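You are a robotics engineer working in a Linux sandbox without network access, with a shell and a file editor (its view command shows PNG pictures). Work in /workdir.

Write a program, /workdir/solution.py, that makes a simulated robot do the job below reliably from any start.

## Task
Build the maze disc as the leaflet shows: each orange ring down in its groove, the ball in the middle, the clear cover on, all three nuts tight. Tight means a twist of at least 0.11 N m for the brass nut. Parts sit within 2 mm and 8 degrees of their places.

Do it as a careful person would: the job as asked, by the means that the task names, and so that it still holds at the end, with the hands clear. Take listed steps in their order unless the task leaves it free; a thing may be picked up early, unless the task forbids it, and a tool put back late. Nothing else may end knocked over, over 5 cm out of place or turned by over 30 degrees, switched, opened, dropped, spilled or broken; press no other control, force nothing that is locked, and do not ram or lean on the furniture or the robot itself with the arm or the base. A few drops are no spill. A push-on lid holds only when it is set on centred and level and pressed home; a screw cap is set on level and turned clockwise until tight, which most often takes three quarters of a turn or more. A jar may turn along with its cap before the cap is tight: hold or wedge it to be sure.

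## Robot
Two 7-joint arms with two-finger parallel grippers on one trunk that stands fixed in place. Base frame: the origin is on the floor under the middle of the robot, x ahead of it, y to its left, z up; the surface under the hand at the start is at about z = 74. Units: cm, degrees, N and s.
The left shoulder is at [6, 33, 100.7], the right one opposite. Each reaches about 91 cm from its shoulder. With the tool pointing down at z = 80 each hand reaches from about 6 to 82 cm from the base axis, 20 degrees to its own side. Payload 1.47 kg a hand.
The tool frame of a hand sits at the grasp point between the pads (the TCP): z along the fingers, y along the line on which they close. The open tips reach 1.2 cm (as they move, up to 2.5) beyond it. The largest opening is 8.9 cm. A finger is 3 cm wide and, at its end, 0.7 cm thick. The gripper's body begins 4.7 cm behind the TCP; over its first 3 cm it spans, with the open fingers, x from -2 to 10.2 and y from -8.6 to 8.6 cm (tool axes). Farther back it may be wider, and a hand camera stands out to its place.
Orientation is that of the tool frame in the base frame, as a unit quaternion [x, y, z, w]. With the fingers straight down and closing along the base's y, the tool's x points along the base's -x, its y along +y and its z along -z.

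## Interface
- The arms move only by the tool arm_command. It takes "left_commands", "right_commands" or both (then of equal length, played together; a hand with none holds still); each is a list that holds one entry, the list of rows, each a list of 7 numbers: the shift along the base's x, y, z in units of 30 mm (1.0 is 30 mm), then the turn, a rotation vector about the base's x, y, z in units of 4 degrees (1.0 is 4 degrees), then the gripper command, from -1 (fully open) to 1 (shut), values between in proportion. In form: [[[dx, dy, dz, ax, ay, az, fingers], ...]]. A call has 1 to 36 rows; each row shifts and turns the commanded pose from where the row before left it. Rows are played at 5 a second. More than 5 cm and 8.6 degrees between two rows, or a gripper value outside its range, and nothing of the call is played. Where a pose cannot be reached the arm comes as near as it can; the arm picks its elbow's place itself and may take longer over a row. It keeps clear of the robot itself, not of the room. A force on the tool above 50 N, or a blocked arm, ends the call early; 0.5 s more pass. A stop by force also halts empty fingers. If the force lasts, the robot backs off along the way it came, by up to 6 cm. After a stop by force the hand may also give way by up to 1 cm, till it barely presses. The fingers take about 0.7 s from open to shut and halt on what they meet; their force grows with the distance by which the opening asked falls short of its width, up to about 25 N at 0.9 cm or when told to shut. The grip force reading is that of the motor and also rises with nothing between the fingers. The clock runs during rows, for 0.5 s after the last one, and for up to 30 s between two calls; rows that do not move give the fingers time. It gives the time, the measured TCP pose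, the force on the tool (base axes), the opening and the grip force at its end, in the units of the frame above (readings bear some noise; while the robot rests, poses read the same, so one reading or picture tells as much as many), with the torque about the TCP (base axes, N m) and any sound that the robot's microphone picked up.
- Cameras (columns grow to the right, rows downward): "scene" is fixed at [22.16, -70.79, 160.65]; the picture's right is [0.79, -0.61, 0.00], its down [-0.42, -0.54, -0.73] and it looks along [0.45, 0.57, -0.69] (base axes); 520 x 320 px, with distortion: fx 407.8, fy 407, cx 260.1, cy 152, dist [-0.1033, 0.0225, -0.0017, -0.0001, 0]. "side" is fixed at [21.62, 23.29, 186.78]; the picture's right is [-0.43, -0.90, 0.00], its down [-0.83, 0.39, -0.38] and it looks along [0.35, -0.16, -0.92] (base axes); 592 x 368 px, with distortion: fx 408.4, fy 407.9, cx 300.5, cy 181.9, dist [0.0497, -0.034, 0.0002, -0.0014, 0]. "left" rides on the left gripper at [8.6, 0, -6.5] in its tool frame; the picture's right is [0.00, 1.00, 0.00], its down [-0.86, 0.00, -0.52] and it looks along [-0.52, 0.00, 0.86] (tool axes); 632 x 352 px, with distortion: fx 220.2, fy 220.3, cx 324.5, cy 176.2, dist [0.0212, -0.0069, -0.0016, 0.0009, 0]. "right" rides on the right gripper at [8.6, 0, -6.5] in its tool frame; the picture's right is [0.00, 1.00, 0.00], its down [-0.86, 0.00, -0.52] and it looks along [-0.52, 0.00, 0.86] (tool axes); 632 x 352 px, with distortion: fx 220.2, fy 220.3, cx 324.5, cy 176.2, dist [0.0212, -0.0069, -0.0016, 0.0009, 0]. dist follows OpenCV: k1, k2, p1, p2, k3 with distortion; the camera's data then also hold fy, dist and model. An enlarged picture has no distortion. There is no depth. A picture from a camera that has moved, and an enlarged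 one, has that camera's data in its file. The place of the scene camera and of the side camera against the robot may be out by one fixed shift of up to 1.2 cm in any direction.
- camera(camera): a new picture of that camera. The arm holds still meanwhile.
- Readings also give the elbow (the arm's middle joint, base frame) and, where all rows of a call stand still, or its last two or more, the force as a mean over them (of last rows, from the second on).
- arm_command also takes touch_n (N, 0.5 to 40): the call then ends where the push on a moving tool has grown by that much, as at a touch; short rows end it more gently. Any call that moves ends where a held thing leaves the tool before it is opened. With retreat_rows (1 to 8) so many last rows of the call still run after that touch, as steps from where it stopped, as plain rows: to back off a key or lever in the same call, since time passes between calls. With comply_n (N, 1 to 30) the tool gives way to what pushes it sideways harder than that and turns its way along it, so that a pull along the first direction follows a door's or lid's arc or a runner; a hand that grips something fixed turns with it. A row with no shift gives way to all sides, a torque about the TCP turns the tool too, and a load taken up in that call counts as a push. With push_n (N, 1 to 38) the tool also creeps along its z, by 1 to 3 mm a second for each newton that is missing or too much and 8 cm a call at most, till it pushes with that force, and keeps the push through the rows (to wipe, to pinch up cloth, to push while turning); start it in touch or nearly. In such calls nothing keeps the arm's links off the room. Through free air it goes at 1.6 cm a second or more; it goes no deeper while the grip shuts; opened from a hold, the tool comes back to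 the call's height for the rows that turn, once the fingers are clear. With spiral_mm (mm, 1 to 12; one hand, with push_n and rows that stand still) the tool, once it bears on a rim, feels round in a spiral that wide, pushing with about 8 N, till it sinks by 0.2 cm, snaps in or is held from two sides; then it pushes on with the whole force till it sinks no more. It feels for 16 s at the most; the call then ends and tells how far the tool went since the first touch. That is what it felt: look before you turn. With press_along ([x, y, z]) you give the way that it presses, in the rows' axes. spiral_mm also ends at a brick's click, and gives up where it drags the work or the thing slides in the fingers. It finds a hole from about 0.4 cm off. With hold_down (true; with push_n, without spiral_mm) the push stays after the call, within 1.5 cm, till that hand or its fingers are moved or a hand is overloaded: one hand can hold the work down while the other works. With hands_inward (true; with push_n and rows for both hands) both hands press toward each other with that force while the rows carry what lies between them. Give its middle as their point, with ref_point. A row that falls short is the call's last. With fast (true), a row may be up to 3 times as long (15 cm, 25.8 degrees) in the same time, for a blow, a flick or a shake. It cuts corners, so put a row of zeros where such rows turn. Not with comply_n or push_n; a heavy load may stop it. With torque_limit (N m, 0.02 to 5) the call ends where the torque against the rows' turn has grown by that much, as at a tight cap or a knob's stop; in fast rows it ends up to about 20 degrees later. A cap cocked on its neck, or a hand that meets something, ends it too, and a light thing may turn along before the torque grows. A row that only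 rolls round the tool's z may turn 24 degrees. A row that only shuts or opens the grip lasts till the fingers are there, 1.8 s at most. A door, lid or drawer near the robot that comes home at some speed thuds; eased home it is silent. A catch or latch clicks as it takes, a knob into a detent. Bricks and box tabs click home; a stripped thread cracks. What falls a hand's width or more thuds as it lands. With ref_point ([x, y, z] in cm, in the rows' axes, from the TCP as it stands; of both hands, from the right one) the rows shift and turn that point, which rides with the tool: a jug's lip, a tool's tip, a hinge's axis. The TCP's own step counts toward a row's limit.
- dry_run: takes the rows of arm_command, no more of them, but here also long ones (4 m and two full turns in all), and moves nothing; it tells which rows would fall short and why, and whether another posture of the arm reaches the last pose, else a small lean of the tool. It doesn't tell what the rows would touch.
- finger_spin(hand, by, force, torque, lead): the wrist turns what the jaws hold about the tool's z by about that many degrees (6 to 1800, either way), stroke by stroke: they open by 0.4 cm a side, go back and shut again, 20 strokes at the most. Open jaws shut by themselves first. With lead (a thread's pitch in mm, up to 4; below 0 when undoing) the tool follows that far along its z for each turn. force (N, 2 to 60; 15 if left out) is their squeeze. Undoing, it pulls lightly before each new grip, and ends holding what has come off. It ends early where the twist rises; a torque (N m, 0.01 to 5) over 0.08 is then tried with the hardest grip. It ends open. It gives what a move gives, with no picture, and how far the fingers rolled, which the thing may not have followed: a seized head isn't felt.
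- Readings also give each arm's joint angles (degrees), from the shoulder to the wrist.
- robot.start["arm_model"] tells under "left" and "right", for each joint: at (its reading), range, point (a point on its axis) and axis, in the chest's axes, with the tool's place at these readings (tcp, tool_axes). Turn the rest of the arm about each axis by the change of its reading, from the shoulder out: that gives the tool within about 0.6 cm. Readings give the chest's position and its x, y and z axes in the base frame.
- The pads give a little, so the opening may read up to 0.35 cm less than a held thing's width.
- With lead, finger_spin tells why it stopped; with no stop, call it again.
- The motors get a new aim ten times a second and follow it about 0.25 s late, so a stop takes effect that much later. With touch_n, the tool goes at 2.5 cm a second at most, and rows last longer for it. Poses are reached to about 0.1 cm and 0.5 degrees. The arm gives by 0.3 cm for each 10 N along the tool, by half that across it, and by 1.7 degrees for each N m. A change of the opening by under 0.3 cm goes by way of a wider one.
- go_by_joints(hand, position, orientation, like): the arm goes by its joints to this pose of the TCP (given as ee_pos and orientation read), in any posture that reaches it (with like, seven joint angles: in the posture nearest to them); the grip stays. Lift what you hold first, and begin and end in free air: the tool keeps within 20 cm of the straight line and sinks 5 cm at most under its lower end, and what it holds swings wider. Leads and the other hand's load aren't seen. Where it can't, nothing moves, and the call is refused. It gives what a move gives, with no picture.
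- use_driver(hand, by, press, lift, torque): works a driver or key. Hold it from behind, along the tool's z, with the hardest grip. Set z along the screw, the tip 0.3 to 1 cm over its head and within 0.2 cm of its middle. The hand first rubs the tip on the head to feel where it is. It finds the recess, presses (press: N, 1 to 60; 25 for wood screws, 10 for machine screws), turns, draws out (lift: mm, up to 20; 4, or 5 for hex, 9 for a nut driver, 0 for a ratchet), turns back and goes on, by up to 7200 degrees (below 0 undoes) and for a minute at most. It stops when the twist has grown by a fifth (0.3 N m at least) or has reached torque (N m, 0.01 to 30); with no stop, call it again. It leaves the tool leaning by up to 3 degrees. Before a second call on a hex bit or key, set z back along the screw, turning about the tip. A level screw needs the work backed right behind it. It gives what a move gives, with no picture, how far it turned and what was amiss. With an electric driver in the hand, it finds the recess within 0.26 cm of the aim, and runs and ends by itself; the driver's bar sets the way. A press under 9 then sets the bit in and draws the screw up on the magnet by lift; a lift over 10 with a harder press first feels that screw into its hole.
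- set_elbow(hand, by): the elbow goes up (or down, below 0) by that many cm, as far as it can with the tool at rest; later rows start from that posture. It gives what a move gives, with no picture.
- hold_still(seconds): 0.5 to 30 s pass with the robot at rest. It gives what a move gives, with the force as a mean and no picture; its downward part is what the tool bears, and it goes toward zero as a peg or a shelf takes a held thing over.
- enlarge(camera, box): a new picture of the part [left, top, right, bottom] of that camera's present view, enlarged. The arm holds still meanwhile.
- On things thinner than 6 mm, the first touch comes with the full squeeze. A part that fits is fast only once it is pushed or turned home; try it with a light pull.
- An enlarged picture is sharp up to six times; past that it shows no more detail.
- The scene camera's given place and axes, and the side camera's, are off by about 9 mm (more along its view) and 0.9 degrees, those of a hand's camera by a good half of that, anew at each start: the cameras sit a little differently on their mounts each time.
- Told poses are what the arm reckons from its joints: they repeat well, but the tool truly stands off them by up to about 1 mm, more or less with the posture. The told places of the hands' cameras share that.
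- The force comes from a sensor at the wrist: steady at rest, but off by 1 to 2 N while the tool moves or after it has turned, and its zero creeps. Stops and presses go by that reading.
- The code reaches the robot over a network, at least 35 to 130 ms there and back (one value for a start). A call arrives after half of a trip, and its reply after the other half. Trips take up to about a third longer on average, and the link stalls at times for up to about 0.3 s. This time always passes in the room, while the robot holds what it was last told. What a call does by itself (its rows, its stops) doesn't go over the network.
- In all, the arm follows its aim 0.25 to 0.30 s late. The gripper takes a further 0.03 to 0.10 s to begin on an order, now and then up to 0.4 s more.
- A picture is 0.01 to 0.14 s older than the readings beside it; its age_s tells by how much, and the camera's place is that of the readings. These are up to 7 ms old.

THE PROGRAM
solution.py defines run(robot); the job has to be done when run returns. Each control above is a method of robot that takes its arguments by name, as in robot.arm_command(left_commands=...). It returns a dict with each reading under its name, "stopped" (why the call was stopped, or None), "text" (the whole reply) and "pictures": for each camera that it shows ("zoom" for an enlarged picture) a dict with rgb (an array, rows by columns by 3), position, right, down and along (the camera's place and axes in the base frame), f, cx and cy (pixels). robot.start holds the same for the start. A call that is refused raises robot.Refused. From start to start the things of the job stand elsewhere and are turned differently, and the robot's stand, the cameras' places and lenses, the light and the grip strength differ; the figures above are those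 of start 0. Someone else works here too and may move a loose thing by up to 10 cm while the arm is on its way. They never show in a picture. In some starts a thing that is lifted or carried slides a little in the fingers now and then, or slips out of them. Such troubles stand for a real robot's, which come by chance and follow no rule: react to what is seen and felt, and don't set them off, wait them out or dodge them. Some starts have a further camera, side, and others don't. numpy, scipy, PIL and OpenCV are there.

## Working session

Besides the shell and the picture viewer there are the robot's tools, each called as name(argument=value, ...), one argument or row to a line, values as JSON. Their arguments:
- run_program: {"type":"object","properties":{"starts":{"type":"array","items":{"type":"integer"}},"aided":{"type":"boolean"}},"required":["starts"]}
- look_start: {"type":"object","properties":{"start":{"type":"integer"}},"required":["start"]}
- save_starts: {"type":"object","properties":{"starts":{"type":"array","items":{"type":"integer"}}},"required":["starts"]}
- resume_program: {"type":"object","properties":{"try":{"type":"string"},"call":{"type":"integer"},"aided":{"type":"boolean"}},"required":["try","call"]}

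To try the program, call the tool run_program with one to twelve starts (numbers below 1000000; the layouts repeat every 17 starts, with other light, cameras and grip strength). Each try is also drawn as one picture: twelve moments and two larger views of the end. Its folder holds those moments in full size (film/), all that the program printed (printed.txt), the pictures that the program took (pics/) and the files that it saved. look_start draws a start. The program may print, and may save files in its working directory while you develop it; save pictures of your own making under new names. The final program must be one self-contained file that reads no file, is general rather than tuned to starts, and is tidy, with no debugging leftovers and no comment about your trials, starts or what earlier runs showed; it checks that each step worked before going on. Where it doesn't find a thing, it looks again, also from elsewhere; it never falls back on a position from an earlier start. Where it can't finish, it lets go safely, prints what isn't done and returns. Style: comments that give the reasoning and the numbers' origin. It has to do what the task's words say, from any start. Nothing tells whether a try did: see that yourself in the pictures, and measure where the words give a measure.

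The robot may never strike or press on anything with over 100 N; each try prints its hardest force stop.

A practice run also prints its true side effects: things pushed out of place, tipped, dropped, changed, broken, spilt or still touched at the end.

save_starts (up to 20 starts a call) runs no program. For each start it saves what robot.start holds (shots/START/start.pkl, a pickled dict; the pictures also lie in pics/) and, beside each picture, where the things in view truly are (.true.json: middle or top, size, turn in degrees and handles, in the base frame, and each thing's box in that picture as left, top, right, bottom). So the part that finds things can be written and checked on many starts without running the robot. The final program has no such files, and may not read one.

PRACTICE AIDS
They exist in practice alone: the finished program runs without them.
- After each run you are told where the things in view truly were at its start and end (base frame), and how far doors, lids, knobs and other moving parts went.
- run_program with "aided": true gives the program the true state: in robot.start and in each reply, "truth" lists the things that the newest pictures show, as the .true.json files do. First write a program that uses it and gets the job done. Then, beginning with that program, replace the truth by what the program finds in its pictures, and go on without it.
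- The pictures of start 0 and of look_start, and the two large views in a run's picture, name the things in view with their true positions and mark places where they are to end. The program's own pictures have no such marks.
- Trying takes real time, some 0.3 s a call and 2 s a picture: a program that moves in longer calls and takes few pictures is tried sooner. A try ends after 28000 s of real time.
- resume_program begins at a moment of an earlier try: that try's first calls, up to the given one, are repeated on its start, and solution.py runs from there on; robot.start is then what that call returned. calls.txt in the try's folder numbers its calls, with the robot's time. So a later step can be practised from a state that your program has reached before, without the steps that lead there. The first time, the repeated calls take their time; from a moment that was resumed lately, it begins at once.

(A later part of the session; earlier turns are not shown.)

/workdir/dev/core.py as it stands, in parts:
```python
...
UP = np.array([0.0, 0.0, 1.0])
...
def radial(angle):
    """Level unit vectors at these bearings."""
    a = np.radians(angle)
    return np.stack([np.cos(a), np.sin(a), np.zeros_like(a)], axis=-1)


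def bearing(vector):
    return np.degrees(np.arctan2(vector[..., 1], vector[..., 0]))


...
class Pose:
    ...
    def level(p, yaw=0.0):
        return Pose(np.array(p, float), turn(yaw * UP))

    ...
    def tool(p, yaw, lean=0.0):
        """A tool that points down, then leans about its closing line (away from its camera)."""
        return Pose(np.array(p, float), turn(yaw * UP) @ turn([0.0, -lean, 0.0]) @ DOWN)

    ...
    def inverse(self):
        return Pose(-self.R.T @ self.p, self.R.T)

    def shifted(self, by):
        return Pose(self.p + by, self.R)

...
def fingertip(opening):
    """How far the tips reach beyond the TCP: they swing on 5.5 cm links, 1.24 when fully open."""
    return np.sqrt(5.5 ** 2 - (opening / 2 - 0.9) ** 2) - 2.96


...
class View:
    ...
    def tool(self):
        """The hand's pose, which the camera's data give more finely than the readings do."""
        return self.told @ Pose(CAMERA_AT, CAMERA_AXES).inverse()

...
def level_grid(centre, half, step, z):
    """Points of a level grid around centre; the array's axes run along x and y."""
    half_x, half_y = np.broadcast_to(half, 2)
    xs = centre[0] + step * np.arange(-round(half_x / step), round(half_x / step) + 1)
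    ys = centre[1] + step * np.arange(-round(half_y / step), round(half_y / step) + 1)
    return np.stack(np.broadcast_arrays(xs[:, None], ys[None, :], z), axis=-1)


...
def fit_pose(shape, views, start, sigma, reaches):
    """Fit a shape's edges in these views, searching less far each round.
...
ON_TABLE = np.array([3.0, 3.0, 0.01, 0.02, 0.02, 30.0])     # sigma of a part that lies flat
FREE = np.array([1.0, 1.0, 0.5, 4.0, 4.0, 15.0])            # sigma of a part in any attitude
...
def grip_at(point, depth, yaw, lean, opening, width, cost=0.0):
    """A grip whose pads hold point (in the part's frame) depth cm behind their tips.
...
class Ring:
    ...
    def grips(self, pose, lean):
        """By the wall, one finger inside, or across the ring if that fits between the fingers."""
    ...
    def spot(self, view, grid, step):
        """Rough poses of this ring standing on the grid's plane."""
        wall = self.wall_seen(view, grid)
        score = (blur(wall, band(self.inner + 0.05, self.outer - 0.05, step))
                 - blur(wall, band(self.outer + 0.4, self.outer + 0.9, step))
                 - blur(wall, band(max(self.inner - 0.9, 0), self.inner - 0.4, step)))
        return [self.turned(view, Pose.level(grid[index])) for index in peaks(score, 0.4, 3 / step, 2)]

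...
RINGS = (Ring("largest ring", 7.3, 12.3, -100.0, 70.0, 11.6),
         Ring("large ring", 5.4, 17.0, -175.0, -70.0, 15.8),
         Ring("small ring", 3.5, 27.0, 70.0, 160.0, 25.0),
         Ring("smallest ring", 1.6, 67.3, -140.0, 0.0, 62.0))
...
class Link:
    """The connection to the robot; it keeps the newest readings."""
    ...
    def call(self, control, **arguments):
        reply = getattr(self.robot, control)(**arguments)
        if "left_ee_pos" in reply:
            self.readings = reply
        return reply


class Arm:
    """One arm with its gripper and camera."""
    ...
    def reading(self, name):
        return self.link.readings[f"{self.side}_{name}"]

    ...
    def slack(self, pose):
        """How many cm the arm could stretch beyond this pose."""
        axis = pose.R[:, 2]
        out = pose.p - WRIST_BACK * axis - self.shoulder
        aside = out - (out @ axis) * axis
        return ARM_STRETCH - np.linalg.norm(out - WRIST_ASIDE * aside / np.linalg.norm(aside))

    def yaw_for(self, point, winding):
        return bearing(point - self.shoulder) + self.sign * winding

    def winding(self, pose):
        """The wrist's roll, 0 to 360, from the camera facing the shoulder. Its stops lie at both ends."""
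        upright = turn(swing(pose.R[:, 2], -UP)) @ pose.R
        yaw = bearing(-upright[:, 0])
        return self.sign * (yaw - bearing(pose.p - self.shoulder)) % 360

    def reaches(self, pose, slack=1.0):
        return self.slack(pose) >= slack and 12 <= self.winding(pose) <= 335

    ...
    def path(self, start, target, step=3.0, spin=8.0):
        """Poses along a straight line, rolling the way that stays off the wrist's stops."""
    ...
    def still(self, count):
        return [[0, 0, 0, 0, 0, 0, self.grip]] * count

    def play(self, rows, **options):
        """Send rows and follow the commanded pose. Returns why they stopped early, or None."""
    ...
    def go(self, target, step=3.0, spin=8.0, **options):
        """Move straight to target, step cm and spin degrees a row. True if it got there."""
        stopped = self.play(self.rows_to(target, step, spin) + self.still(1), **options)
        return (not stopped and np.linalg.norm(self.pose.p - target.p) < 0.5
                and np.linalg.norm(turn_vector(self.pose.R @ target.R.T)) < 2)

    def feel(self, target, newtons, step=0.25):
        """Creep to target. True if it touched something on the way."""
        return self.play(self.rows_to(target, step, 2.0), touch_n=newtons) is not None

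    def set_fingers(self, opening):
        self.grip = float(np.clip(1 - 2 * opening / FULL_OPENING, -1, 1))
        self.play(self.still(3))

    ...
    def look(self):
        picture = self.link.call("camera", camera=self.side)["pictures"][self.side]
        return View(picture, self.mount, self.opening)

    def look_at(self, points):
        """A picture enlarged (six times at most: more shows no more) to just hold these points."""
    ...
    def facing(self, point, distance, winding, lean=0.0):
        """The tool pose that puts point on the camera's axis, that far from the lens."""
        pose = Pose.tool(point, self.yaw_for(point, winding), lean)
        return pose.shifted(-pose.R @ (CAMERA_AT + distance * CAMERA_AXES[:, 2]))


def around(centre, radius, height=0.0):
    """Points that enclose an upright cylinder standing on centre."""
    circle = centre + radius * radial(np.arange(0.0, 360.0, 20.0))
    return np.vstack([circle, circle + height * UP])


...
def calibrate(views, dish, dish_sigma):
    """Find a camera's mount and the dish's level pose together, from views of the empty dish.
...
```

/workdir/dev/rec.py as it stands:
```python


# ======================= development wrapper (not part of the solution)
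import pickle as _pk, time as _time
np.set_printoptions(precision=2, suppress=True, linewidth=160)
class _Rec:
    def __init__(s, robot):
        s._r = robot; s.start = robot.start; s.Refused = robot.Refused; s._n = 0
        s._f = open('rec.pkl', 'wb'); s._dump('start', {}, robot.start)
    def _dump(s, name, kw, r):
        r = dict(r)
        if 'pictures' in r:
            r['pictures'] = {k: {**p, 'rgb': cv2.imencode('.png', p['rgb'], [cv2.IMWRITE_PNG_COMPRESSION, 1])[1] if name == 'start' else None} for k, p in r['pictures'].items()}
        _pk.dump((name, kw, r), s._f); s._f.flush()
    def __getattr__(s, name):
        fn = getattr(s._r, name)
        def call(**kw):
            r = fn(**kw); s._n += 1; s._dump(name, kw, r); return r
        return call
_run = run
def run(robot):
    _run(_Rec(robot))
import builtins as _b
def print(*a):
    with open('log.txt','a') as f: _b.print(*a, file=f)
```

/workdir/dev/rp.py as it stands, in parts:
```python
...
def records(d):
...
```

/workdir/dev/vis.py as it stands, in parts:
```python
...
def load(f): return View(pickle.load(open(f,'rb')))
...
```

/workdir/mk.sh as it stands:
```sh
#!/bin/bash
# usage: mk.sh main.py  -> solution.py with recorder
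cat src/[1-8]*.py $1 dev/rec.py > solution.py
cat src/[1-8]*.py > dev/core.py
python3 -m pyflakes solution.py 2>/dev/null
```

View /tmp/a.png

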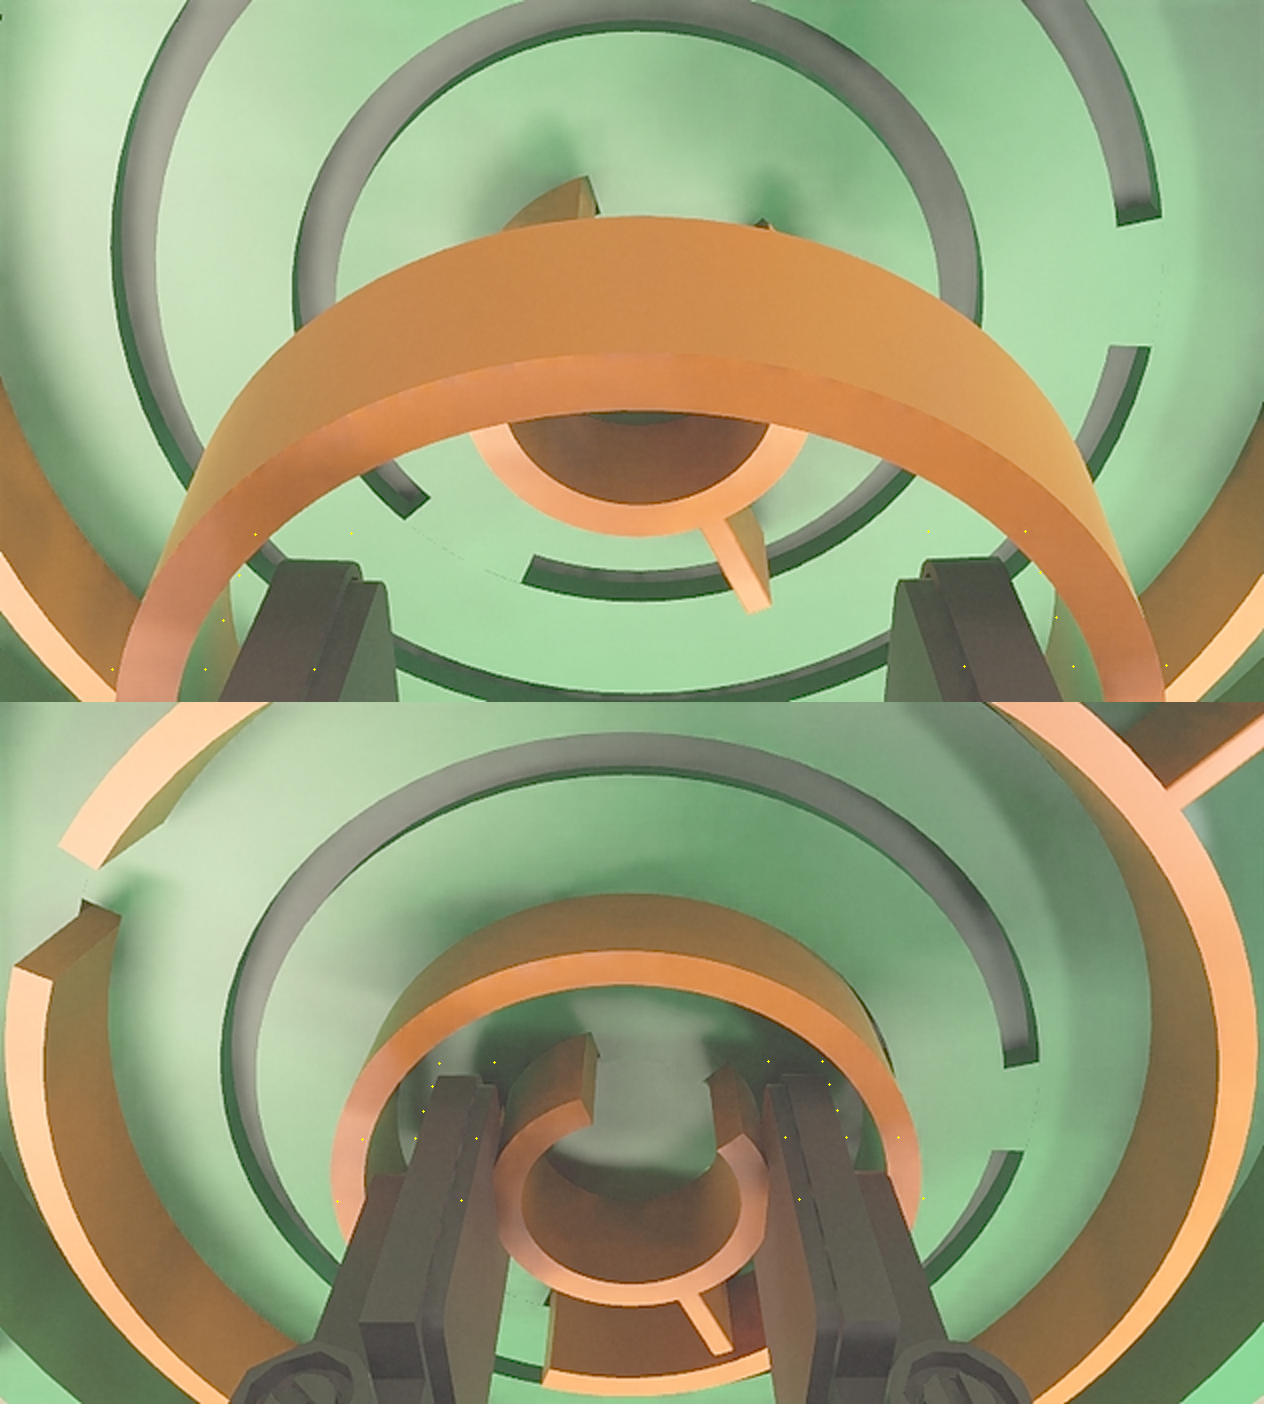

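```bash
cd /workdir; sed -n '70,82p' runs/007_start0/calls.txt | cut -c1-200; cat > dev/e5.py <<'E'
def run(robot):
    st=_pk.load(open('/workdir/shots/0/start.pkl','rb')) if False else None
    link=Link(robot); arms={s:Arm(link,s) for s in('left','right')}
    L,R=arms['left'],arms['right']
    T={}
    def note(r):
        for t in r.get('truth',[]): T[t['name'] if 'nut' not in t['name'] else ('nut',tuple(np.round(t['centre'][:2])))]=t
    note(robot.start)
    def shot(a,pts,tag,show=''):
        v=a.look_at(pts) if pts is not None else a.look(); cv2.imwrite(tag+'.png',v.rgb[...,::-1])
    def tell(tag,name):
        r=link.call('camera',camera='side'); print(tag,[(t['name'],t['centre'],t['yaw'],t['foot_top_z']) for t in r['truth'] if name in t['name']])
    def brief(tag):
        r=link.readings; print(tag,{k:v for k,v in r.items() if k not in('text','pictures','truth') and not any(w in k for w in('right_','chest','elbow','orientation'))})
    D=np.array([60.5,2,75.5]); 
    def park(a):
        p=np.array([30,a.sign*48,100.]); a.go(Pose.tool(p,a.yaw_for(p,30)))
    park(R)
    V=[]
    for w,lean,d in((25,0,21),(110,0,21),(200,0,21),(290,0,21),(180,-20,21),(25,15,22)):
        L.go(L.facing(D,d,w,lean)); V.append(L.look_at(around(D,10.8,1.5)))
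    L.mount,dish,sh=calibrate(V,Pose.level(D),np.array([3,3,.02,30])); print(L.mount,dish.p,dish.yaw,sh)
    # smallest ring only
    ring=RINGS[3]; t=T['smallest maze ring']; pose=Pose.level([*t['centre'][:2],74],t['yaw']+90+ring.bridge); seat=dish@ring.seat
    G=[g for g in ring.grips(pose,0) if L.reaches((pose@g.hand).shifted(5*UP)) and L.reaches((seat@g.hand).shifted(5*UP))]
    g=min(G,key=lambda g:g.cost+abs(L.winding(pose@g.hand)-120)/200+abs(L.winding(seat@g.hand)-120)/200)
    g.hand=g.hand.shifted(.25*UP)
    L.grip=1-2*g.opening/8.9; L.go((pose@g.hand).shifted(6*UP))
    v=L.look_at(around(pose.p,ring.extent+1,2)); r=ring.spot(v,level_grid(pose.p,ring.extent+3,.1,74.),.1)[0]
    pose,sh=fit_pose(ring,[v],r,ON_TABLE,(.4,.15,.1))
    L.go((pose@g.hand).shifted(2*UP)); L.feel(pose@g.hand,5,.5); L.set_fingers(0); L.go(L.aim.shifted(6*UP),step=1.5)
    held=g.hand.inverse()
    L.go((seat@held.inverse()).shifted(5.5*UP),step=2.5,spin=7); L.go((seat@held.inverse()).shifted(2.4*UP),step=1.5)
    v=L.look_at(around(dish.p,6,4)); rp,sh=fit_pose(ring,[v],v.tool@held,FREE,(.5,.25,.12,.08)); held=v.tool.inverse()@rp
    want=seat@held.inverse(); L.go(want.shifted(.6*UP),step=1); print('err',(L.pose.p-want.p)*10)
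    print(L.feel(want.shifted(-.3*UP),4,.1),'err',(L.pose.p-want.p)*10)
    L.go(want.shifted(-.2*UP)); print('push err',(L.pose.p-want.p)*10,L.reading('ft_force'))
    L.go(want); L.set_fingers(3.95); print(L.opening,(L.pose.p-want.p)*10); L.go(L.aim.shifted(6*UP),step=1); print((L.pose.p-want.p)*10)
    park(L)
    # ball
    b=np.array(T['steel ball']['centre']); b[2]=74.6
    hand=Pose.tool(b,R.yaw_for(b,180),-8); hand=hand.shifted(-hand.R@np.array([0,0,fingertip(1.2)-.25]))
    R.grip=1-2*2.6/8.9; print('ball hover',R.go(hand.shifted(5*UP))); shot(R,around(b,2.5,1),'ball_a')
    R.go(hand.shifted(1.5*UP)); print(R.feel(hand,5,.5)); R.set_fingers(0); print('gap',R.opening); R.go(R.aim.shifted(6*UP),step=1.5)
    shot(R,around(R.pose(np.array([0,0,2.])),2.5),'ball_b')
    c=D+(1.5+.05+.25)*UP; hand=Pose.tool(c,R.yaw_for(c,60)); hand=hand.shifted(-hand.R@np.array([0,0,fingertip(1.2)-.25]))
    R.go(hand.shifted(4*UP)); shot(R,around(D,3,6),'ball_c'); print(R.feel(hand,3,.5),(R.pose.p-hand.p)*10); shot(R,around(D,3,2),'ball_d'); tell('held','ball')
    R.set_fingers(2.0); tell('dropped','ball'); R.go(R.facing(D,18,60)); shot(R,around(D,3,2),'ball_e'); tell('later','ball'); tell('ring','smallest'); park(R)
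    # cover
    t=T['clear cover']; cp=Pose.level([*t['centre'][:2],75.2],t['yaw']+90)
    g=grip_at(1.2*UP,.55,0,0,4,2.0); best=None
    for y in range(0,360,120):
        for k in range(3):
            h=Pose.tool(g.hand.p,y+60-180); s=dish@Pose.level(1.5*UP,120*k)
            sc=abs(L.winding(cp@h)-150)+abs(L.winding(s@h)-150)
            if best is None or sc<best[0]: best=(sc,h,s)
    _,h,s=best; L.grip=1-2*4/8.9
    L.go((cp@h).shifted(8*UP)); shot(L,None,'cov_a')
    for k in range(3): shot(L,around(cp(9.5*radial(np.array(120.*k))),1.5),f'cov_a{k}')
    L.go((cp@h).shifted(2*UP)); L.feel(cp@h,5,.5); L.set_fingers(0); print('gap',L.opening); L.go(L.aim.shifted(6*UP),step=1.5); brief('cover lifted'); shot(L,None,'cov_b')
    for k in range(3): shot(L,around((L.pose@h.inverse())(9.5*radial(np.array(120.*k))),1.5),f'cov_b{k}')
    L.go((s@h).shifted(5*UP),step=2,spin=6); shot(L,None,'cov_c'); L.go((s@h).shifted(1.8*UP),step=1); shot(L,None,'cov_d'); tell('hover','cover')
    for k in range(3): shot(L,around((L.pose@h.inverse())(9.5*radial(np.array(120.*k))),1.5),f'cov_d{k}')
    print(L.feel((s@h).shifted(-.3*UP),4,.15),(L.pose.p-(s@h).p)*10); brief('touch')
    if L.pose.p[2]-(s@h).p[2]>.3:
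        L.play(L.still(3),push_n=8,spiral_mm=3); brief('spiral'); print((L.pose.p-(s@h).p)*10)
    L.set_fingers(4); L.aim=L.pose; L.go(L.aim.shifted(7*UP),step=1.5); shot(L,None,'cov_e'); tell('cover','cover')
    # nuts
    nuts=[t for k,t in T.items() if k[0]=='nut']
    for i,t in enumerate(nuts):
        n=np.array([*t['centre'][:2],74.]); stud=dish(9.5*radial(np.array(120.*i))+2.8*UP)
        yaw=bearing(n-D)+180*(i!=9)
        if not 20<L.winding(Pose.tool(n,yaw))<330: yaw+=180
        g=grip_at(1.0*UP,.5,yaw,0,3.2,2.0); h=Pose.level(n)@g.hand; L.grip=1-2*3.2/8.9
        print('nut',i,n,L.slack(h),L.go(h.shifted(7*UP))); shot(L,around(n,2,1.5),f'nut{i}_a'); L.go(h.shifted(2*UP)); L.feel(h,5,.5); L.set_fingers(0); print('gap',L.opening); L.go(L.aim.shifted(8*UP),step=1.5)
        up=g.hand.p[2]; h=Pose.tool(stud+up*UP,L.yaw_for(stud,170))
        L.go(h.shifted(3*UP)); shot(L,around(stud,2,5),f'nut{i}_b'); L.go(h.shifted(.5*UP),step=1); shot(L,around(stud,2,2),f'nut{i}_c')
        print(L.feel(h.shifted(-.8*UP),3,.1),(L.pose.p-h.p)*10); brief('touch'); shot(L,around(stud,2,2),f'nut{i}_d')
        if i==1: L.play(L.still(3),push_n=6,spiral_mm=2); brief('spiral'); print((L.pose.p-h.p)*10)
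        for j in range(4):
            r=link.call('finger_spin',hand='left',by=1800,torque=.17,lead=.8); brief('spin'); print((L.pose.p-h.p)*10)
            if j==0: print(r['text'])
            if 'twist' in str(r['stopped'])+r['text'] or 'torque rose' in r['text']: break
        L.aim=L.pose; L.set_fingers(3.5); L.go(L.aim.shifted(7*UP),step=1.5); shot(L,around(stud,2,2),f'nut{i}_e'); tell('nut','nut')
E
./mk.sh dev/e5.py
```

```text
70 134.8 s enlarge
71 136.0 s arm_command
72 136.1 s enlarge
73 138.3 s arm_command
74 138.4 s enlarge
75 156.0 s arm_command
76 156.1 s enlarge
77 158.1 s arm_command
78 160.1 s arm_command
79 160.1 s enlarge
```

run_program(
  starts=[0],
  aided=true,
)

```text
start 0: the program ran to its end; ended at 389 s after 136 calls; force stops 2, the hardest at 75 N; side effects: none; picture: runs/008_start0/film.png
truly, at the start (base frame, cm): smallest maze ring middle [38.8, -2.4, 74.9], turned 154.0 degrees; small maze ring middle [73.7, 38.8, 74.9], turned -110.0 degrees; large maze ring middle [72.8, -37.9, 74.9], turned -28.0 degrees; largest maze ring middle [52.2, -23.5, 74.9], turned -21.0 degrees; steel ball middle [76.3, -21.2, 74.6], turned 94.0 degrees; clear cover middle [50.4, 28.2, 76.1], turned -4.0 degrees; brass nut middle [76.6, 27.7, 74.7], turned 146.0 degrees; brass nut middle [66.0, 14.9, 74.7], turned 161.0 degrees; brass nut middle [73.5, 9.0, 74.7], turned 151.0 degrees; cover rest middle [55.0, 27.0, 74.6], turned -91.0 degrees; maze dish middle [60.5, 2.0, 76.4], turned -90.0 degrees
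truly, at the end (base frame, cm): smallest maze ring middle [59.9, 1.9, 76.0], turned -89.0 degrees; small maze ring middle [73.7, 38.8, 74.9], turned -110.0 degrees; large maze ring middle [72.8, -37.9, 74.9], turned -28.0 degrees; largest maze ring middle [52.2, -23.5, 74.9], turned -21.0 degrees; clear cover middle [60.5, 2.0, 78.0], turned 31.0 degrees; brass nut middle [76.1, 6.4, 74.7], turned -22.0 degrees; brass nut middle [55.6, 10.1, 78.0], turned 24.0 degrees; brass nut middle [73.7, 10.2, 74.7], turned -11.0 degrees; maze dish middle [60.4, 2.0, 76.4], turned -89.0 degrees; leaflet middle [89.1, 2.0, 87.3], turned -90.0 degrees; ball holder middle [73.5, -14.0, 74.6], turned -90.0 degrees; cover rest middle [55.0, 27.0, 74.6], turned -91.0 degrees
[ WARN:0@62.785] global loadsave.cpp:1063 imwrite_ Unsupported depth image for selected encoder is fallbacked to CV_8U.
```

```bash
cd /workdir/runs/008_start0; cut -c1-700 log.txt | head -120
```

```text
[ 0.08  0.63 -0.07  0.05  0.02  0.3 ] [60.39  1.98 75.5 ] -0.1219501887318464 0.9976046216711286
err [2.65 0.76 4.89]
True err [3.15 0.86 2.89]
push err [2.55 0.76 2.79] [-0.4, 1.3, 7.3]
3.92 [1.45 0.66 2.59]
[-0.05  0.26 60.59]
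ball hover True
False
gap 1.19
True [-1.4  -0.4   4.18]
held [('steel ball', [60.0, 2.0, 77.6], -122.0, [77.0, 78.3]), ('ball holder', [73.5, -14.0, 74.6], -90.0, [74.0, 75.2])]
dropped [('steel ball', [60.0, 2.0, 75.9], -122.0, [75.2, 76.7]), ('ball holder', [73.5, -14.0, 74.6], -90.0, [74.0, 75.2])]
later [('steel ball', [60.0, 2.0, 75.9], -122.0, [75.2, 76.7]), ('ball holder', [73.5, -14.0, 74.6], -90.0, [74.0, 75.2])]
ring [('smallest maze ring', [60.2, 1.9, 76.3], -91.0, [75.3, 77.4])]
gap 2.2
cover lifted {'stopped': None, 'clock': 91.3, 'left_ee_pos': [50.35, 28.23, 84.29], 'left_ft_force': [-0.3, -0.1, -1.3], 'left_wrist_torque': [0.01, -0.04, -0.01], 'left_finger_gap': 2.2, 'left_grip_force': 24.7, 'left_joint angles': [126.8, -12.3, -120.0, 131.5, -15.7, 43.5, -76.3], "left joints allow a turn about the tool's z of": [130.0, -260.0]}
hover [('clear cover', [60.3, 2.0, 79.6], 30.0, [78.7, 80.6]), ('cover rest', [55.0, 27.0, 74.6], -91.0, [74.0, 75.2])]
True [ 0.25 -0.51  3.11]
touch {'stopped': "stopped in row 12 (left hand): the force on the tool changed by as much as was asked; the commanded pose now lies on the row's line, as far along as the tool got", 'clock': 100.8, 'left_ee_pos': [60.42, 1.93, 80.5], 'left_ft_force': [0.0, -0.2, 0.3], 'left_wrist_torque': [0.02, -0.04, 0.01], 'left_finger_gap': 2.2, 'left_grip_force': 24.5, 'left_joint angles': [172.8, -55.4, -126.3, 83.5, -46.8, 65.2, -5.5], "left joints allow a turn about the tool's z of": [170.0, -180.0], 'stopped in row 12 (left hand)': "the force on the tool changed by as much as was asked; the commanded pose now lies on the row's line, as far along as the tool got"}
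spiral {'stopped': 'stopped in row 3 (left hand): it sank and bears again, or is held from two sides; the commanded pose is now the measured one', 'clock': 109.3, 'left_ee_pos': [60.68, 1.82, 80.12], 'left_ft_force': [-0.1, 0.7, 1.4], 'left_mean force': [0.21, 0.52, 6.53], 'left_wrist_torque': [0.04, 0.07, 0.01], 'left_finger_gap': 2.2, 'left_grip_force': 24.9, 'left_joint angles': [173.5, -56.8, -126.1, 81.8, -47.6, 66.5, -5.7], "left joints allow a turn about the tool's z of": [170.0, -180.0], 'the left tool went since the first touch': [0.22, -0.11, -0.35], 'stopped in row 3 (left hand)': 'it sank and bears again, or is held from two sides; the commanded pose is now the measured one'}
[ 2.85 -1.61 -0.69]
cover [('clear cover', [60.6, 1.9, 77.9], 30.0, [77.0, 78.9]), ('cover rest', [55.0, 27.0, 74.6], -91.0, [74.0, 75.2])]
nut 0 [76.6 27.7 74. ] 1.6888440331018089 True
gap 2.02
False [ 1.65 26.19  3.01]
touch {'stopped': None, 'clock': 136.9, 'left_ee_pos': [70.06, 4.58, 81.64], 'left_ft_force': [-0.1, -0.1, -0.2], 'left_wrist_torque': [0.02, -0.02, 0.01], 'left_finger_gap': 2.02, 'left_grip_force': 25.0, 'left_joint angles': [175.3, -85.7, -87.6, 51.4, -88.1, 93.4, 18.4], 'left hand out of reach, approached as far as the arm can': 'row 10 (row 10: joint 1 at its end (1 is at the shoulder); short by 0.3 cm and 1.0 degrees)', "left joints allow a turn about the tool's z of": [190.0, -150.0]}
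spin {'stopped': 'the grip shut on nothing', 'clock': 156.7, 'left_ee_pos': [70.01, 4.67, 81.36], 'left_ft_force': [0.5, -0.1, -0.2], 'left_mean force': [0.28, -0.03, -0.13], 'left_wrist_torque': [0.02, 0.07, 0.0], 'left_finger_gap': 0.0, 'left_grip_force': 20.4, 'left_joint angles': [175.4, -81.6, -96.4, 51.8, -79.8, 89.2, 28.3], 'fingers rolled': 170.0, 'strokes': 2}
[ 1.15 27.09  0.21]
clock: 156.7
left_ee_pos: [70.01, 4.67, 81.36]
left_orientation: [0.987, -0.16, 0.009, 0.003]
left_ft_force: [0.5, -0.1, -0.2]
left_mean force: [0.28, -0.03, -0.13]
left_wrist_torque: [0.02, 0.07, 0.0]
left_finger_gap: 0.0
left_grip_force: 20.4
left_joint angles: [175.4, -81.6, -96.4, 51.8, -79.8, 89.2, 28.3]
left_elbow: [35.39, 30.2, 104.41]
right_ee_pos: [30.08, -48.09, 99.94]
right_orientation: [0.516, 0.857, 0.0, -0.001]
right_ft_force: [0.6, 0.0, -0.7]
right_mean force: [0.47, -0.12, -0.77]
right_wrist_torque: [0.01, 0.09, 0.0]
right_finger_gap: 1.94
right_grip_force: 0.0
right_joint angles: [24.5, -54.7, -40.2, 142.7, -31.9, 85.4, -116.5]
right_elbow: [-12.3, -44.99, 120.92]
chest position: [0.01, 0.01, 100.71]
chest axes: [[1.0, 0.0, 0.0], [0.0, 1.0, 0.0], [0.0, 0.0, 1.0]]
fingers rolled: 170.0
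strokes: 2
stopped: the grip shut on nothing
spin {'stopped': 'the jaws are shut, and hold nothing', 'clock': 158.8, 'left_ee_pos': [70.01, 4.66, 81.36], 'left_ft_force': [0.2, -0.1, -0.1], 'left_mean force': [0.36, -0.12, -0.17], 'left_wrist_torque': [0.02, 0.02, 0.0], 'left_finger_gap': 0.0, 'left_grip_force': 20.0, 'left_joint angles': [175.4, -81.6, -96.4, 51.8, -79.8, 89.2, 28.3], 'fingers rolled': 0.0, 'strokes': 0}
[ 1.15 26.99  0.21]
spin {'stopped': 'the jaws are shut, and hold nothing', 'clock': 160.9, 'left_ee_pos': [70.01, 4.67, 81.36], 'left_ft_force': [0.2, -0.3, -0.4], 'left_mean force': [0.37, -0.07, -0.18], 'left_wrist_torque': [0.04, 0.03, 0.0], 'left_finger_gap': 0.0, 'left_grip_force': 20.8, 'left_joint angles': [175.4, -81.6, -96.4, 51.8, -79.8, 89.2, 28.3], 'fingers rolled': 0.0, 'strokes': 0}
[ 1.15 27.09  0.21]
spin {'stopped': 'the jaws are shut, and hold nothing', 'clock': 163.0, 'left_ee_pos': [70.01, 4.67, 81.36], 'left_ft_force': [0.3, 0.1, -0.2], 'left_mean force': [0.31, -0.16, -0.27], 'left_wrist_torque': [0.0, 0.05, 0.0], 'left_finger_gap': 0.0, 'left_grip_force': 20.4, 'left_joint angles': [175.4, -81.6, -96.4, 51.8, -79.8, 89.2, 28.3], 'fingers rolled': 0.0, 'strokes': 0}
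[ 1.15 27.09  0.21]
nut [('brass nut', [76.1, 6.4, 74.7], -22.0, [74.0, 75.5]), ('brass nut', [66.0, 14.9, 74.7], 161.0, [74.0, 75.5]), ('brass nut', [73.5, 9.0, 74.7], 151.0, [74.0, 75.5])]
nut 1 [66.  14.9 74. ] 9.813093933142348 True
gap 2.02
True [-0.92  0.12 -0.79]
touch {'stopped': "stopped in row 9 (left hand): the force on the tool changed by as much as was asked; the commanded pose now lies on the row's line, as far along as the tool got", 'clock': 182.4, 'left_ee_pos': [55.57, 10.23, 81.26], 'left_ft_force': [0.2, -0.1, 0.1], 'left_wrist_torque': [0.0, 0.04, -0.01], 'left_finger_gap': 2.02, 'left_grip_force': 24.7, 'left_joint angles': [143.5, -82.6, -87.8, 103.8, -82.3, 90.3, 33.0], "left joints allow a turn about the tool's z of": [200.0, -140.0], 'stopped in row 9 (left hand)': "the force on the tool changed by as much as was asked; the commanded pose now lies on the row's line, as far along as the tool got"}
spiral {'stopped': 'stopped in row 3 (left hand): it sank and bears again, or is held from two sides; the commanded pose is now the measured one', 'clock': 191.9, 'left_ee_pos': [55.63, 10.23, 80.74], 'left_ft_force': [0.8, -0.2, 0.8], 'left_mean force': [0.53, -0.07, 5.43], 'left_wrist_torque': [-0.05, 0.03, -0.01], 'left_finger_gap': 2.02, 'left_grip_force': 25.4, 'left_joint angles': [143.8, -82.2, -88.9, 103.3, -81.5, 89.3, 31.3], "left joints allow a turn about the tool's z of": [200.0, -170.0], 'the left tool went since the first touch': [0.0, -0.02, -0.02], 'stopped in row 3 (left hand)': 'it sank and bears again, or is held from two sides; the commanded pose is now the measured one'}
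[-0.32  0.12 -5.99]
spin {'stopped': None, 'clock': 251.5, 'left_ee_pos': [55.63, 10.21, 80.56], 'left_ft_force': [0.5, 0.2, 0.0], 'left_mean force': [0.58, 0.14, 0.22], 'left_wrist_torque': [-0.24, 0.19, -0.02], 'left_finger_gap': 3.1, 'left_grip_force': 0.1, 'left_joint angles': [145.2, -69.1, -98.6, 103.4, -70.7, 78.2, -150.8], 'fingers rolled': 1080.0, 'strokes': 7}
[-0.32 -0.08 -7.79]
clock: 251.5
left_ee_pos: [55.63, 10.21, 80.56]
left_orientation: [0.306, 0.952, 0.003, -0.008]
left_ft_force: [0.5, 0.2, 0.0]
left_mean force: [0.58, 0.14, 0.22]
left_wrist_torque: [-0.24, 0.19, -0.02]
left_finger_gap: 3.1
left_grip_force: 0.1
left_joint angles: [145.2, -69.1, -98.6, 103.4, -70.7, 78.2, -150.8]
left_elbow: [31.71, 44.51, 110.41]
right_ee_pos: [30.08, -48.09, 99.94]
right_orientation: [0.516, 0.857, 0.0, -0.001]
right_ft_force: [0.5, -0.1, -0.8]
right_mean force: [0.48, -0.06, -0.78]
right_wrist_torque: [0.01, 0.08, 0.0]
right_finger_gap: 1.94
right_grip_force: 0.1
right_joint angles: [24.4, -54.7, -40.1, 142.7, -31.8, 85.4, -116.5]
right_elbow: [-12.3, -44.99, 120.92]
chest position: [0.01, 0.01, 100.71]
chest axes: [[1.0, 0.0, 0.0], [0.0, 1.0, 0.0], [0.0, 0.0, 1.0]]
fingers rolled: 1080.0
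strokes: 7
spin {'stopped': None, 'clock': 320.3, 'left_ee_pos': [55.67, 10.14, 80.37], 'left_ft_force': [0.5, 0.2, 0.4], 'left_mean force': [0.59, 0.16, 0.41], 'left_wrist_torque': [-0.25, 0.2, -0.03], 'left_finger_gap': 2.95, 'left_grip_force': 0.0, 'left_joint angles': [145.7, -69.8, -98.5, 103.0, -71.5, 78.9, -150.8], 'fingers rolled': 1080.0, 'strokes': 7}
[ 0.08 -0.78 -9.69]
spin {'stopped': 'the twist at the wrist rose to the torque asked for', 'clock': 341.6, 'left_ee_pos': [55.7, 10.16, 80.41], 'left_ft_force': [0.2, 0.2, 0.0], 'left_mean force': [0.17, 0.2, -0.02], 'left_wrist_torque': [-0.01, 0.03, -0.01], 'left_finger_gap': 2.95, 'left_grip_force': 0.1, 'left_joint angles': [151.8, -51.0, -114.9, 104.4, -52.9, 63.1, 36.4], 'fingers rolled': 37.0, 'strokes': 2}
[ 0.38 -0.58 -9.29]
nut [('brass nut', [76.1, 6.4, 74.7], -22.0, [74.0, 75.5]), ('brass nut', [55.7, 10.2, 78.0], 24.0, [77.3, 78.8]), ('brass nut', [73.5, 9.0, 74.7], 151.0, [74.0, 75.5])]
nut 2 [73.5  9.  74. ] 0.8448393252459852 False
gap 2.02
True [153.13 138.16 -14.39]
touch {'stopped': "stopped in row 5 (left hand): the force on the tool changed by as much as was asked; the commanded pose now lies on the row's line, as far along as the tool got", 'clock': 358.4, 'left_ee_pos': [70.94, 7.58, 79.9], 'left_ft_force': [1.8, 1.1, -1.0], 'left_wrist_torque': [-0.01, -0.08, 0.02], 'left_finger_gap': 2.02, 'left_grip_force': 24.5, 'left_joint angles': [168.2, -86.5, -89.6, 61.8, -92.6, 89.8, 55.3], "left joints allow a turn about the tool's z of": [230.0, -120.0], 'stops so far': '2, the hardest at 75 N', 'stopped in row 5 (left hand)': "the force on the tool changed by as much as was asked; the commanded pose now lies on the row's line, as far along as the tool 
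spin {'stopped': 'the grip shut on nothing', 'clock': 378.9, 'left_ee_pos': [70.78, 6.98, 79.91], 'left_ft_force': [0.2, 0.1, 0.3], 'left_mean force': [0.31, -0.07, 0.57], 'left_wrist_torque': [-0.02, 0.03, -0.01], 'left_finger_gap': 0.0, 'left_grip_force': 20.5, 'left_joint angles': [169.2, -80.7, -99.2, 61.5, -82.5, 83.9, 24.7], 'stops so far': '2, the hardest at 75 N', 'fingers rolled': 210.0, 'strokes': 2}
[151.53 132.16 -14.29]
clock: 378.9
left_ee_pos: [70.78, 6.98, 79.91]
left_orientation: [0.975, -0.218, 0.044, -0.022]
left_ft_force: [0.2, 0.1, 0.3]
left_mean force: [0.31, -0.07, 0.57]
left_wrist_torque: [-0.02, 0.03, -0.01]
left_finger_gap: 0.0
left_grip_force: 20.5
left_joint angles: [169.2, -80.7, -99.2, 61.5, -82.5, 83.9, 24.7]
left_elbow: [35.51, 33.41, 104.59]
right_ee_pos: [30.06, -48.1, 99.98]
right_orientation: [0.516, 0.857, 0.0, -0.001]
right_ft_force: [0.4, -0.2, -0.6]
right_mean force: [0.35, -0.24, -0.6]
right_wrist_torque: [0.04, 0.07, 0.01]
right_finger_gap: 1.94
right_grip_force: 0.0
right_joint angles: [24.3, -54.6, -40.1, 142.7, -31.8, 85.3, -116.6]
right_elbow: [-12.3, -44.91, 120.91]
```

```bash
cd /workdir; cat > /tmp/q.py <<'E'
import sys; sys.path.insert(0,'/workdir/dev')
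from rp import *; import core
R=records('008_start0')
m=R[0][2]['arm_model']
for s in m: print(s,{k:(np.round(v,2).tolist() if not isinstance(v,str) else v) for k,v in m[s].items()})
last=None
for i,(n,k,r) in enumerate(R):
    if 'left_ee_pos' in r:
        j=np.array(r['left_joint angles'])
        if last is None or abs(j-last).max()>12 or (r['stopped'] and 'changed by as' not in r['stopped']) or 'reach' in r['text']:
            print(i,n,r['left_ee_pos'],j,r['left_elbow'],(r['stopped'] or '')[:150],[v for a,v in r.items() if 'reach' in a]); last=j
E
python3 /tmp/q.py | cut -c1-900
```

```text
Traceback (most recent call last):
  File "/tmp/q.py", line 5, in <module>
    for s in m: print(s,{k:(np.round(v,2).tolist() if not isinstance(v,str) else v) for k,v in m[s].items()})
                            ~~~~~~~~^^^^^
numpy._core._exceptions._UFuncOutputCastingError: Cannot cast ufunc 'multiply' output from dtype('float64') to dtype('bool') with casting rule 'same_kind'
```

View /workdir/runs/008_start0/film.png

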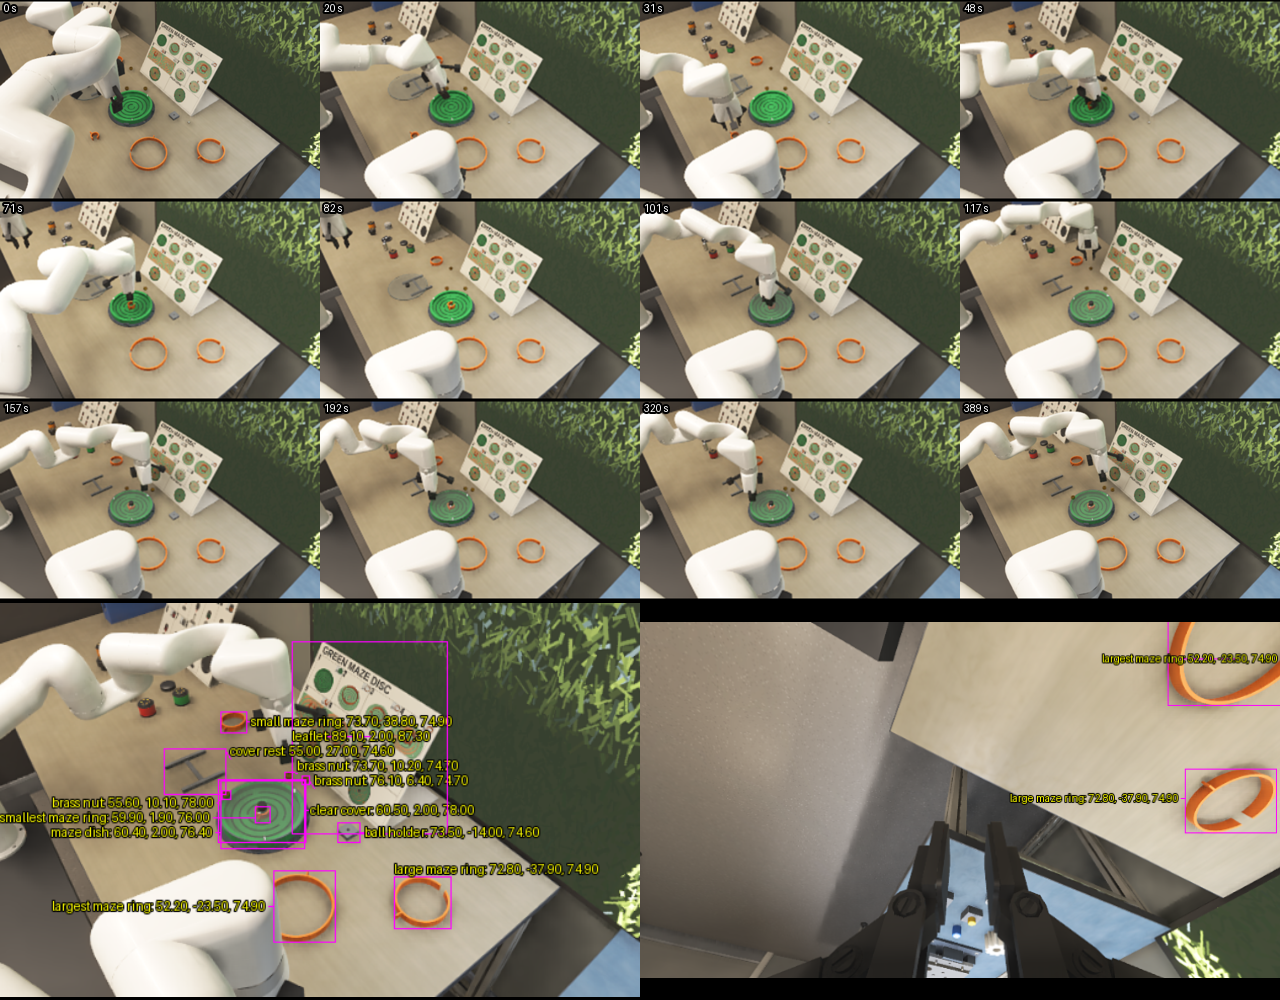

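```bash
cd /workdir; sed -i 's/^for s in m: print.*/for s in m: print(s,m[s])/' /tmp/q.py; python3 /tmp/q.py | cut -c1-1100
```

```text
left {'at': [79.64, -15.36, -48.92, 122.9, -12.5, 67.85, -143.48], 'range': [[-175.0, 175.0], [-116.0, 118.0], [-175.0, 175.0], [-3.0, 181.0], [-175.0, 175.0], [-95.0, 178.0], [-175.0, 175.0]], 'point': [[6.0, 33.0, 0.0], [6.0, 33.0, 0.0], [4.6, 40.63, 28.25], [9.1, 38.07, 29.17], [37.87, 18.84, 23.24], [37.87, 18.84, 23.24], [43.98, 14.33, 13.53]], 'axis': [[0.0, 0.0, -1.0], [0.9837, 0.1798, 0.0], [0.0476, -0.2605, -0.9643], [0.5157, 0.8332, -0.1996], [-0.7441, 0.551, 0.3777], [0.5954, 0.8035, 0.0008], [0.0001, -0.001, 1.0]], 'slides': [False, False, False, False, False, False, False], 'tcp': [43.98, 14.34, -1.45], 'tool_axes': [[-1.0, 0.0003, 0.0001], [0.0003, 1.0, 0.001], [-0.0001, 0.001, -1.0]]}
right {'at': [81.86, -28.88, -46.8, 114.97, -20.31, 85.81, -139.7], 'range': [[-175.0, 175.0], [-116.0, 118.0], [-175.0, 175.0], [-3.0, 181.0], [-175.0, 175.0], [-95.0, 178.0], [-175.0, 175.0]], 'point': [[6.0, -33.0, 0.0], [6.0, -33.0, 0.0], [4.0, -47.01, 25.66], [8.23, -44.44, 27.39], [36.42, -24.06, 32.23], [36.42, -24.06, 32.23], [42.19, -19.08, 22.55]], 'axis': [[0.0, 0.0, 1.0], [-0.9899, 0.1416, 0.0], [-0.0684, -0.4782, 0.8756], [-0.5872, 0.7288, 0.3521], [0.76, 0.6462, -0.0699], [-0.6474, 0.7621, 0.0063], [-0.0017, 0.0068, -1.0]], 'slides': [False, False, False, False, False, False, False], 'tcp': [42.17, -18.97, 7.57], 'tool_axes': [[-1.0, -0.0008, 0.0017], [-0.0008, 1.0, 0.0068], [-0.0017, 0.0068, -1.0]]}
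0 start [43.96, 14.36, 99.25] [  79.6  -15.4  -48.9  122.9  -12.5   67.8 -143.5] [9.1, 38.1, 129.91]  []
2 arm_command [58.29, 2.17, 86.97] [  62.7   39.1  -42.4   88.9   28.6   63.  -171. ] [19.02, 15.5, 120.99]  []
4 arm_command [60.19, -0.25, 87.06] [ 66.5  50.9 -54.1  77.6  41.2  72.  -89.3] [19.8, 12.1, 116.82]  []
6 arm_command [62.85, 1.57, 87.04] [ 65.   59.1 -63.7  71.5  51.5  78.7  -4.7] [21.41, 11.09, 113.79]  []
8 arm_command [61.02, 4.19, 87.01] [ 72.9  62.9 -75.9  81.1  60.7  81.6  77.9] [18.7, 8.99, 112.91]  []
10 arm_command [59.16, 2.86, 87.05] [ 88.6  47.9 -70.3 107.8  65.1  47.2 -39.8] [11.49, 10.19, 118.98]  []
12 arm_command [54.92, 2.44, 86.65] [  82.    29.5  -52.2  113.2   25.7   37.1 -167.7] [12.5, 16.5, 124.6]  []
14 arm_command [39.01, -2.41, 83.32] [110.7  33.5 -68.5 121.4  40.1  52.7 -82. ] [4.3, 14.71, 124.09]  []
20 arm_command [60.7, 2.1, 84.03] [ 72.3  62.3 -69.6  80.9  58.6  76.6  15.3] [18.8, 8.99, 112.71]  []
29 arm_command [29.94, 48.02, 99.91] [ 129.2   40.6 -165.2  145.2    9.8   74.7 -160.4] [-2.59, 20.3, 126.2]  []
49 arm_command [50.32, 28.18, 86.29] [ 123.7   -8.6 -116.7  130.6  -10.8   46.1  -79.8] [13.59, 36.0, 129.29]  []
54 arm_command [50.33, 28.2, 80.29] [ 133.1  -19.  -127.1  132.4  -24.6   38.7  -70. ] [17.59, 39.31, 127.4]  []
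62 arm_command [60.34, 1.87, 85.04] [ 172.4  -51.6 -124.4   82.   -43.5   69.4   -7. ] [31.19, 32.01, 116.61]  []
71 arm_command [60.68, 1.82, 80.12] [ 173.5  -56.8 -126.1   81.8  -47.6   66.5   -5.7] [32.49, 31.79, 114.18] stopped in row 3 (left hand): it sank and bears again, or is held from two sides; the commanded pose is now the measured one []
76 arm_command [76.51, 27.75, 83.94] [ 169.   -65.7 -139.8   44.3  -37.1   78.9   74.4] [34.49, 35.11, 109.08]  []
82 arm_command [71.23, 7.56, 84.37] [175.4 -82.2 -89.1  47.  -85.   95.8  26.6] [35.3, 30.1, 104.8]  ['row 10 (row 10: joint 1 at its end (1 is at the shoulder); short by 1.2 cm and 4.0 degrees)']
84 arm_command [71.04, 7.12, 84.15] [175.4 -82.3 -89.2  47.6 -85.   95.5  25.5] [35.4, 30.09, 104.7]  ['row 1 (row 1: joint 1 at its end (1 is at the shoulder); short by 0.4 cm and 1.0 degrees)']
87 arm_command [70.06, 4.58, 81.64] [175.3 -85.7 -87.6  51.4 -88.1  93.4  18.4] [35.49, 30.21, 103.1]  ['row 10 (row 10: joint 1 at its end (1 is at the shoulder); short by 0.3 cm and 1.0 degrees)']
89 finger_spin [70.01, 4.67, 81.36] [175.4 -81.6 -96.4  51.8 -79.8  89.2  28.3] [35.39, 30.2, 104.41] the grip shut on nothing []
90 finger_spin [70.01, 4.66, 81.36] [175.4 -81.6 -96.4  51.8 -79.8  89.2  28.3] [35.39, 30.2, 104.41] the jaws are shut, and hold nothing []
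91 finger_spin [70.01, 4.67, 81.36] [175.4 -81.6 -96.4  51.8 -79.8  89.2  28.3] [35.39, 30.2, 104.41] the jaws are shut, and hold nothing []
92 finger_spin [70.01, 4.67, 81.36] [175.4 -81.6 -96.4  51.8 -79.8  89.2  28.3] [35.39, 30.2, 104.41] the jaws are shut, and hold nothing []
94 arm_command [70.06, 4.82, 83.44] [175.5 -81.7 -92.1  50.9 -82.5  92.4  28.2] [35.32, 30.0, 104.8]  ['row 2 (row 2: joint 1 at its end (1 is at the shoulder); short by 0.7 cm and 0.0 degrees)']
97 arm_command [65.92, 14.93, 84.0] [150.4 -77.4 -92.   80.7 -77.5  89.9 117.7] [33.5, 42.61, 106.9]  []
103 arm_command [55.57, 10.21, 84.33] [143.8 -80.3 -85.2 102.7 -79.4  92.4  32.9] [32.29, 45.79, 106.09]  []
109 arm_command [55.63, 10.23, 80.74] [143.8 -82.2 -88.9 103.3 -81.5  89.3  31.3] [32.5, 45.9, 104.81] stopped in row 3 (left hand): it sank and bears again, or is held from two sides; the commanded pose is now the measured one []
110 finger_spin [55.63, 10.21, 80.56] [ 145.2  -69.1  -98.6  103.4  -70.7   78.2 -150.8] [31.71, 44.51, 110.41]  []
112 finger_spin [55.7, 10.16, 80.41] [ 151.8  -51.  -114.9  104.4  -52.9   63.1   36.4] [29.6, 40.2, 117.41] the twist at the wrist rose to the torque asked for []
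117 arm_command [72.04, 9.1, 84.29] [175.3 -81.5 -91.1  44.8 -83.3  95.3  65. ] [35.3, 30.12, 104.89]  ['row 7 (row 7: joint 1 at its end (1 is at the shoulder); short by 1.5 cm and 4.0 degrees)']
119 arm_command [72.37, 9.14, 82.87] [175.8 -82.7 -91.8  44.1 -83.8  94.   65.5] [35.39, 29.89, 104.3]  ['row 1 (row 1: joint 1 at its end (1 is at the shoulder); short by 1.2 cm and 1.0 degrees)']
122 arm_command [73.14, 9.39, 77.37] [175.3 -88.5 -90.7  44.3 -88.7  89.8  67.6] [35.61, 30.2, 101.4]  ['row 1 (row 1: joint 1 at its end (1 is at the shoulder); short by 1.3 cm and 0.0 degrees)']
123 arm_command [70.97, 7.51, 79.28] [169.8 -87.8 -88.3  58.1 -92.   90.9  59.8] [35.69, 33.01, 101.99] stopped in row 4 (left hand): the force on the tool passed its limit at 75 N (the readings are from after the stop); the commanded pose is now the mea []
125 arm_command [70.96, 7.48, 79.94] [168.3 -86.6 -89.3  61.5 -92.6  89.8  55.8] [35.7, 33.81, 102.49] stopped in row 5 (left hand): the force on the tool passed its limit at 61 N (the readings are from after the stop); the commanded pose is now the mea []
129 finger_spin [70.78, 6.98, 79.91] [169.2 -80.7 -99.2  61.5 -82.5  83.9  24.7] [35.51, 33.41, 104.59] the grip shut on nothing []
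130 finger_spin [70.78, 6.98, 79.91] [169.2 -80.7 -99.2  61.5 -82.5  83.9  24.7] [35.51, 33.41, 104.59] the jaws are shut, and hold nothing []
131 finger_spin [70.78, 6.98, 79.91] [169.2 -80.7 -99.2  61.5 -82.5  83.9  24.7] [35.51, 33.41, 104.59] the jaws are shut, and hold nothing []
132 finger_spin [70.78, 6.97, 79.91] [169.2 -80.7 -99.2  61.5 -82.5  83.9  24.7] [35.51, 33.41, 104.59] the jaws are shut, and hold nothing []
```

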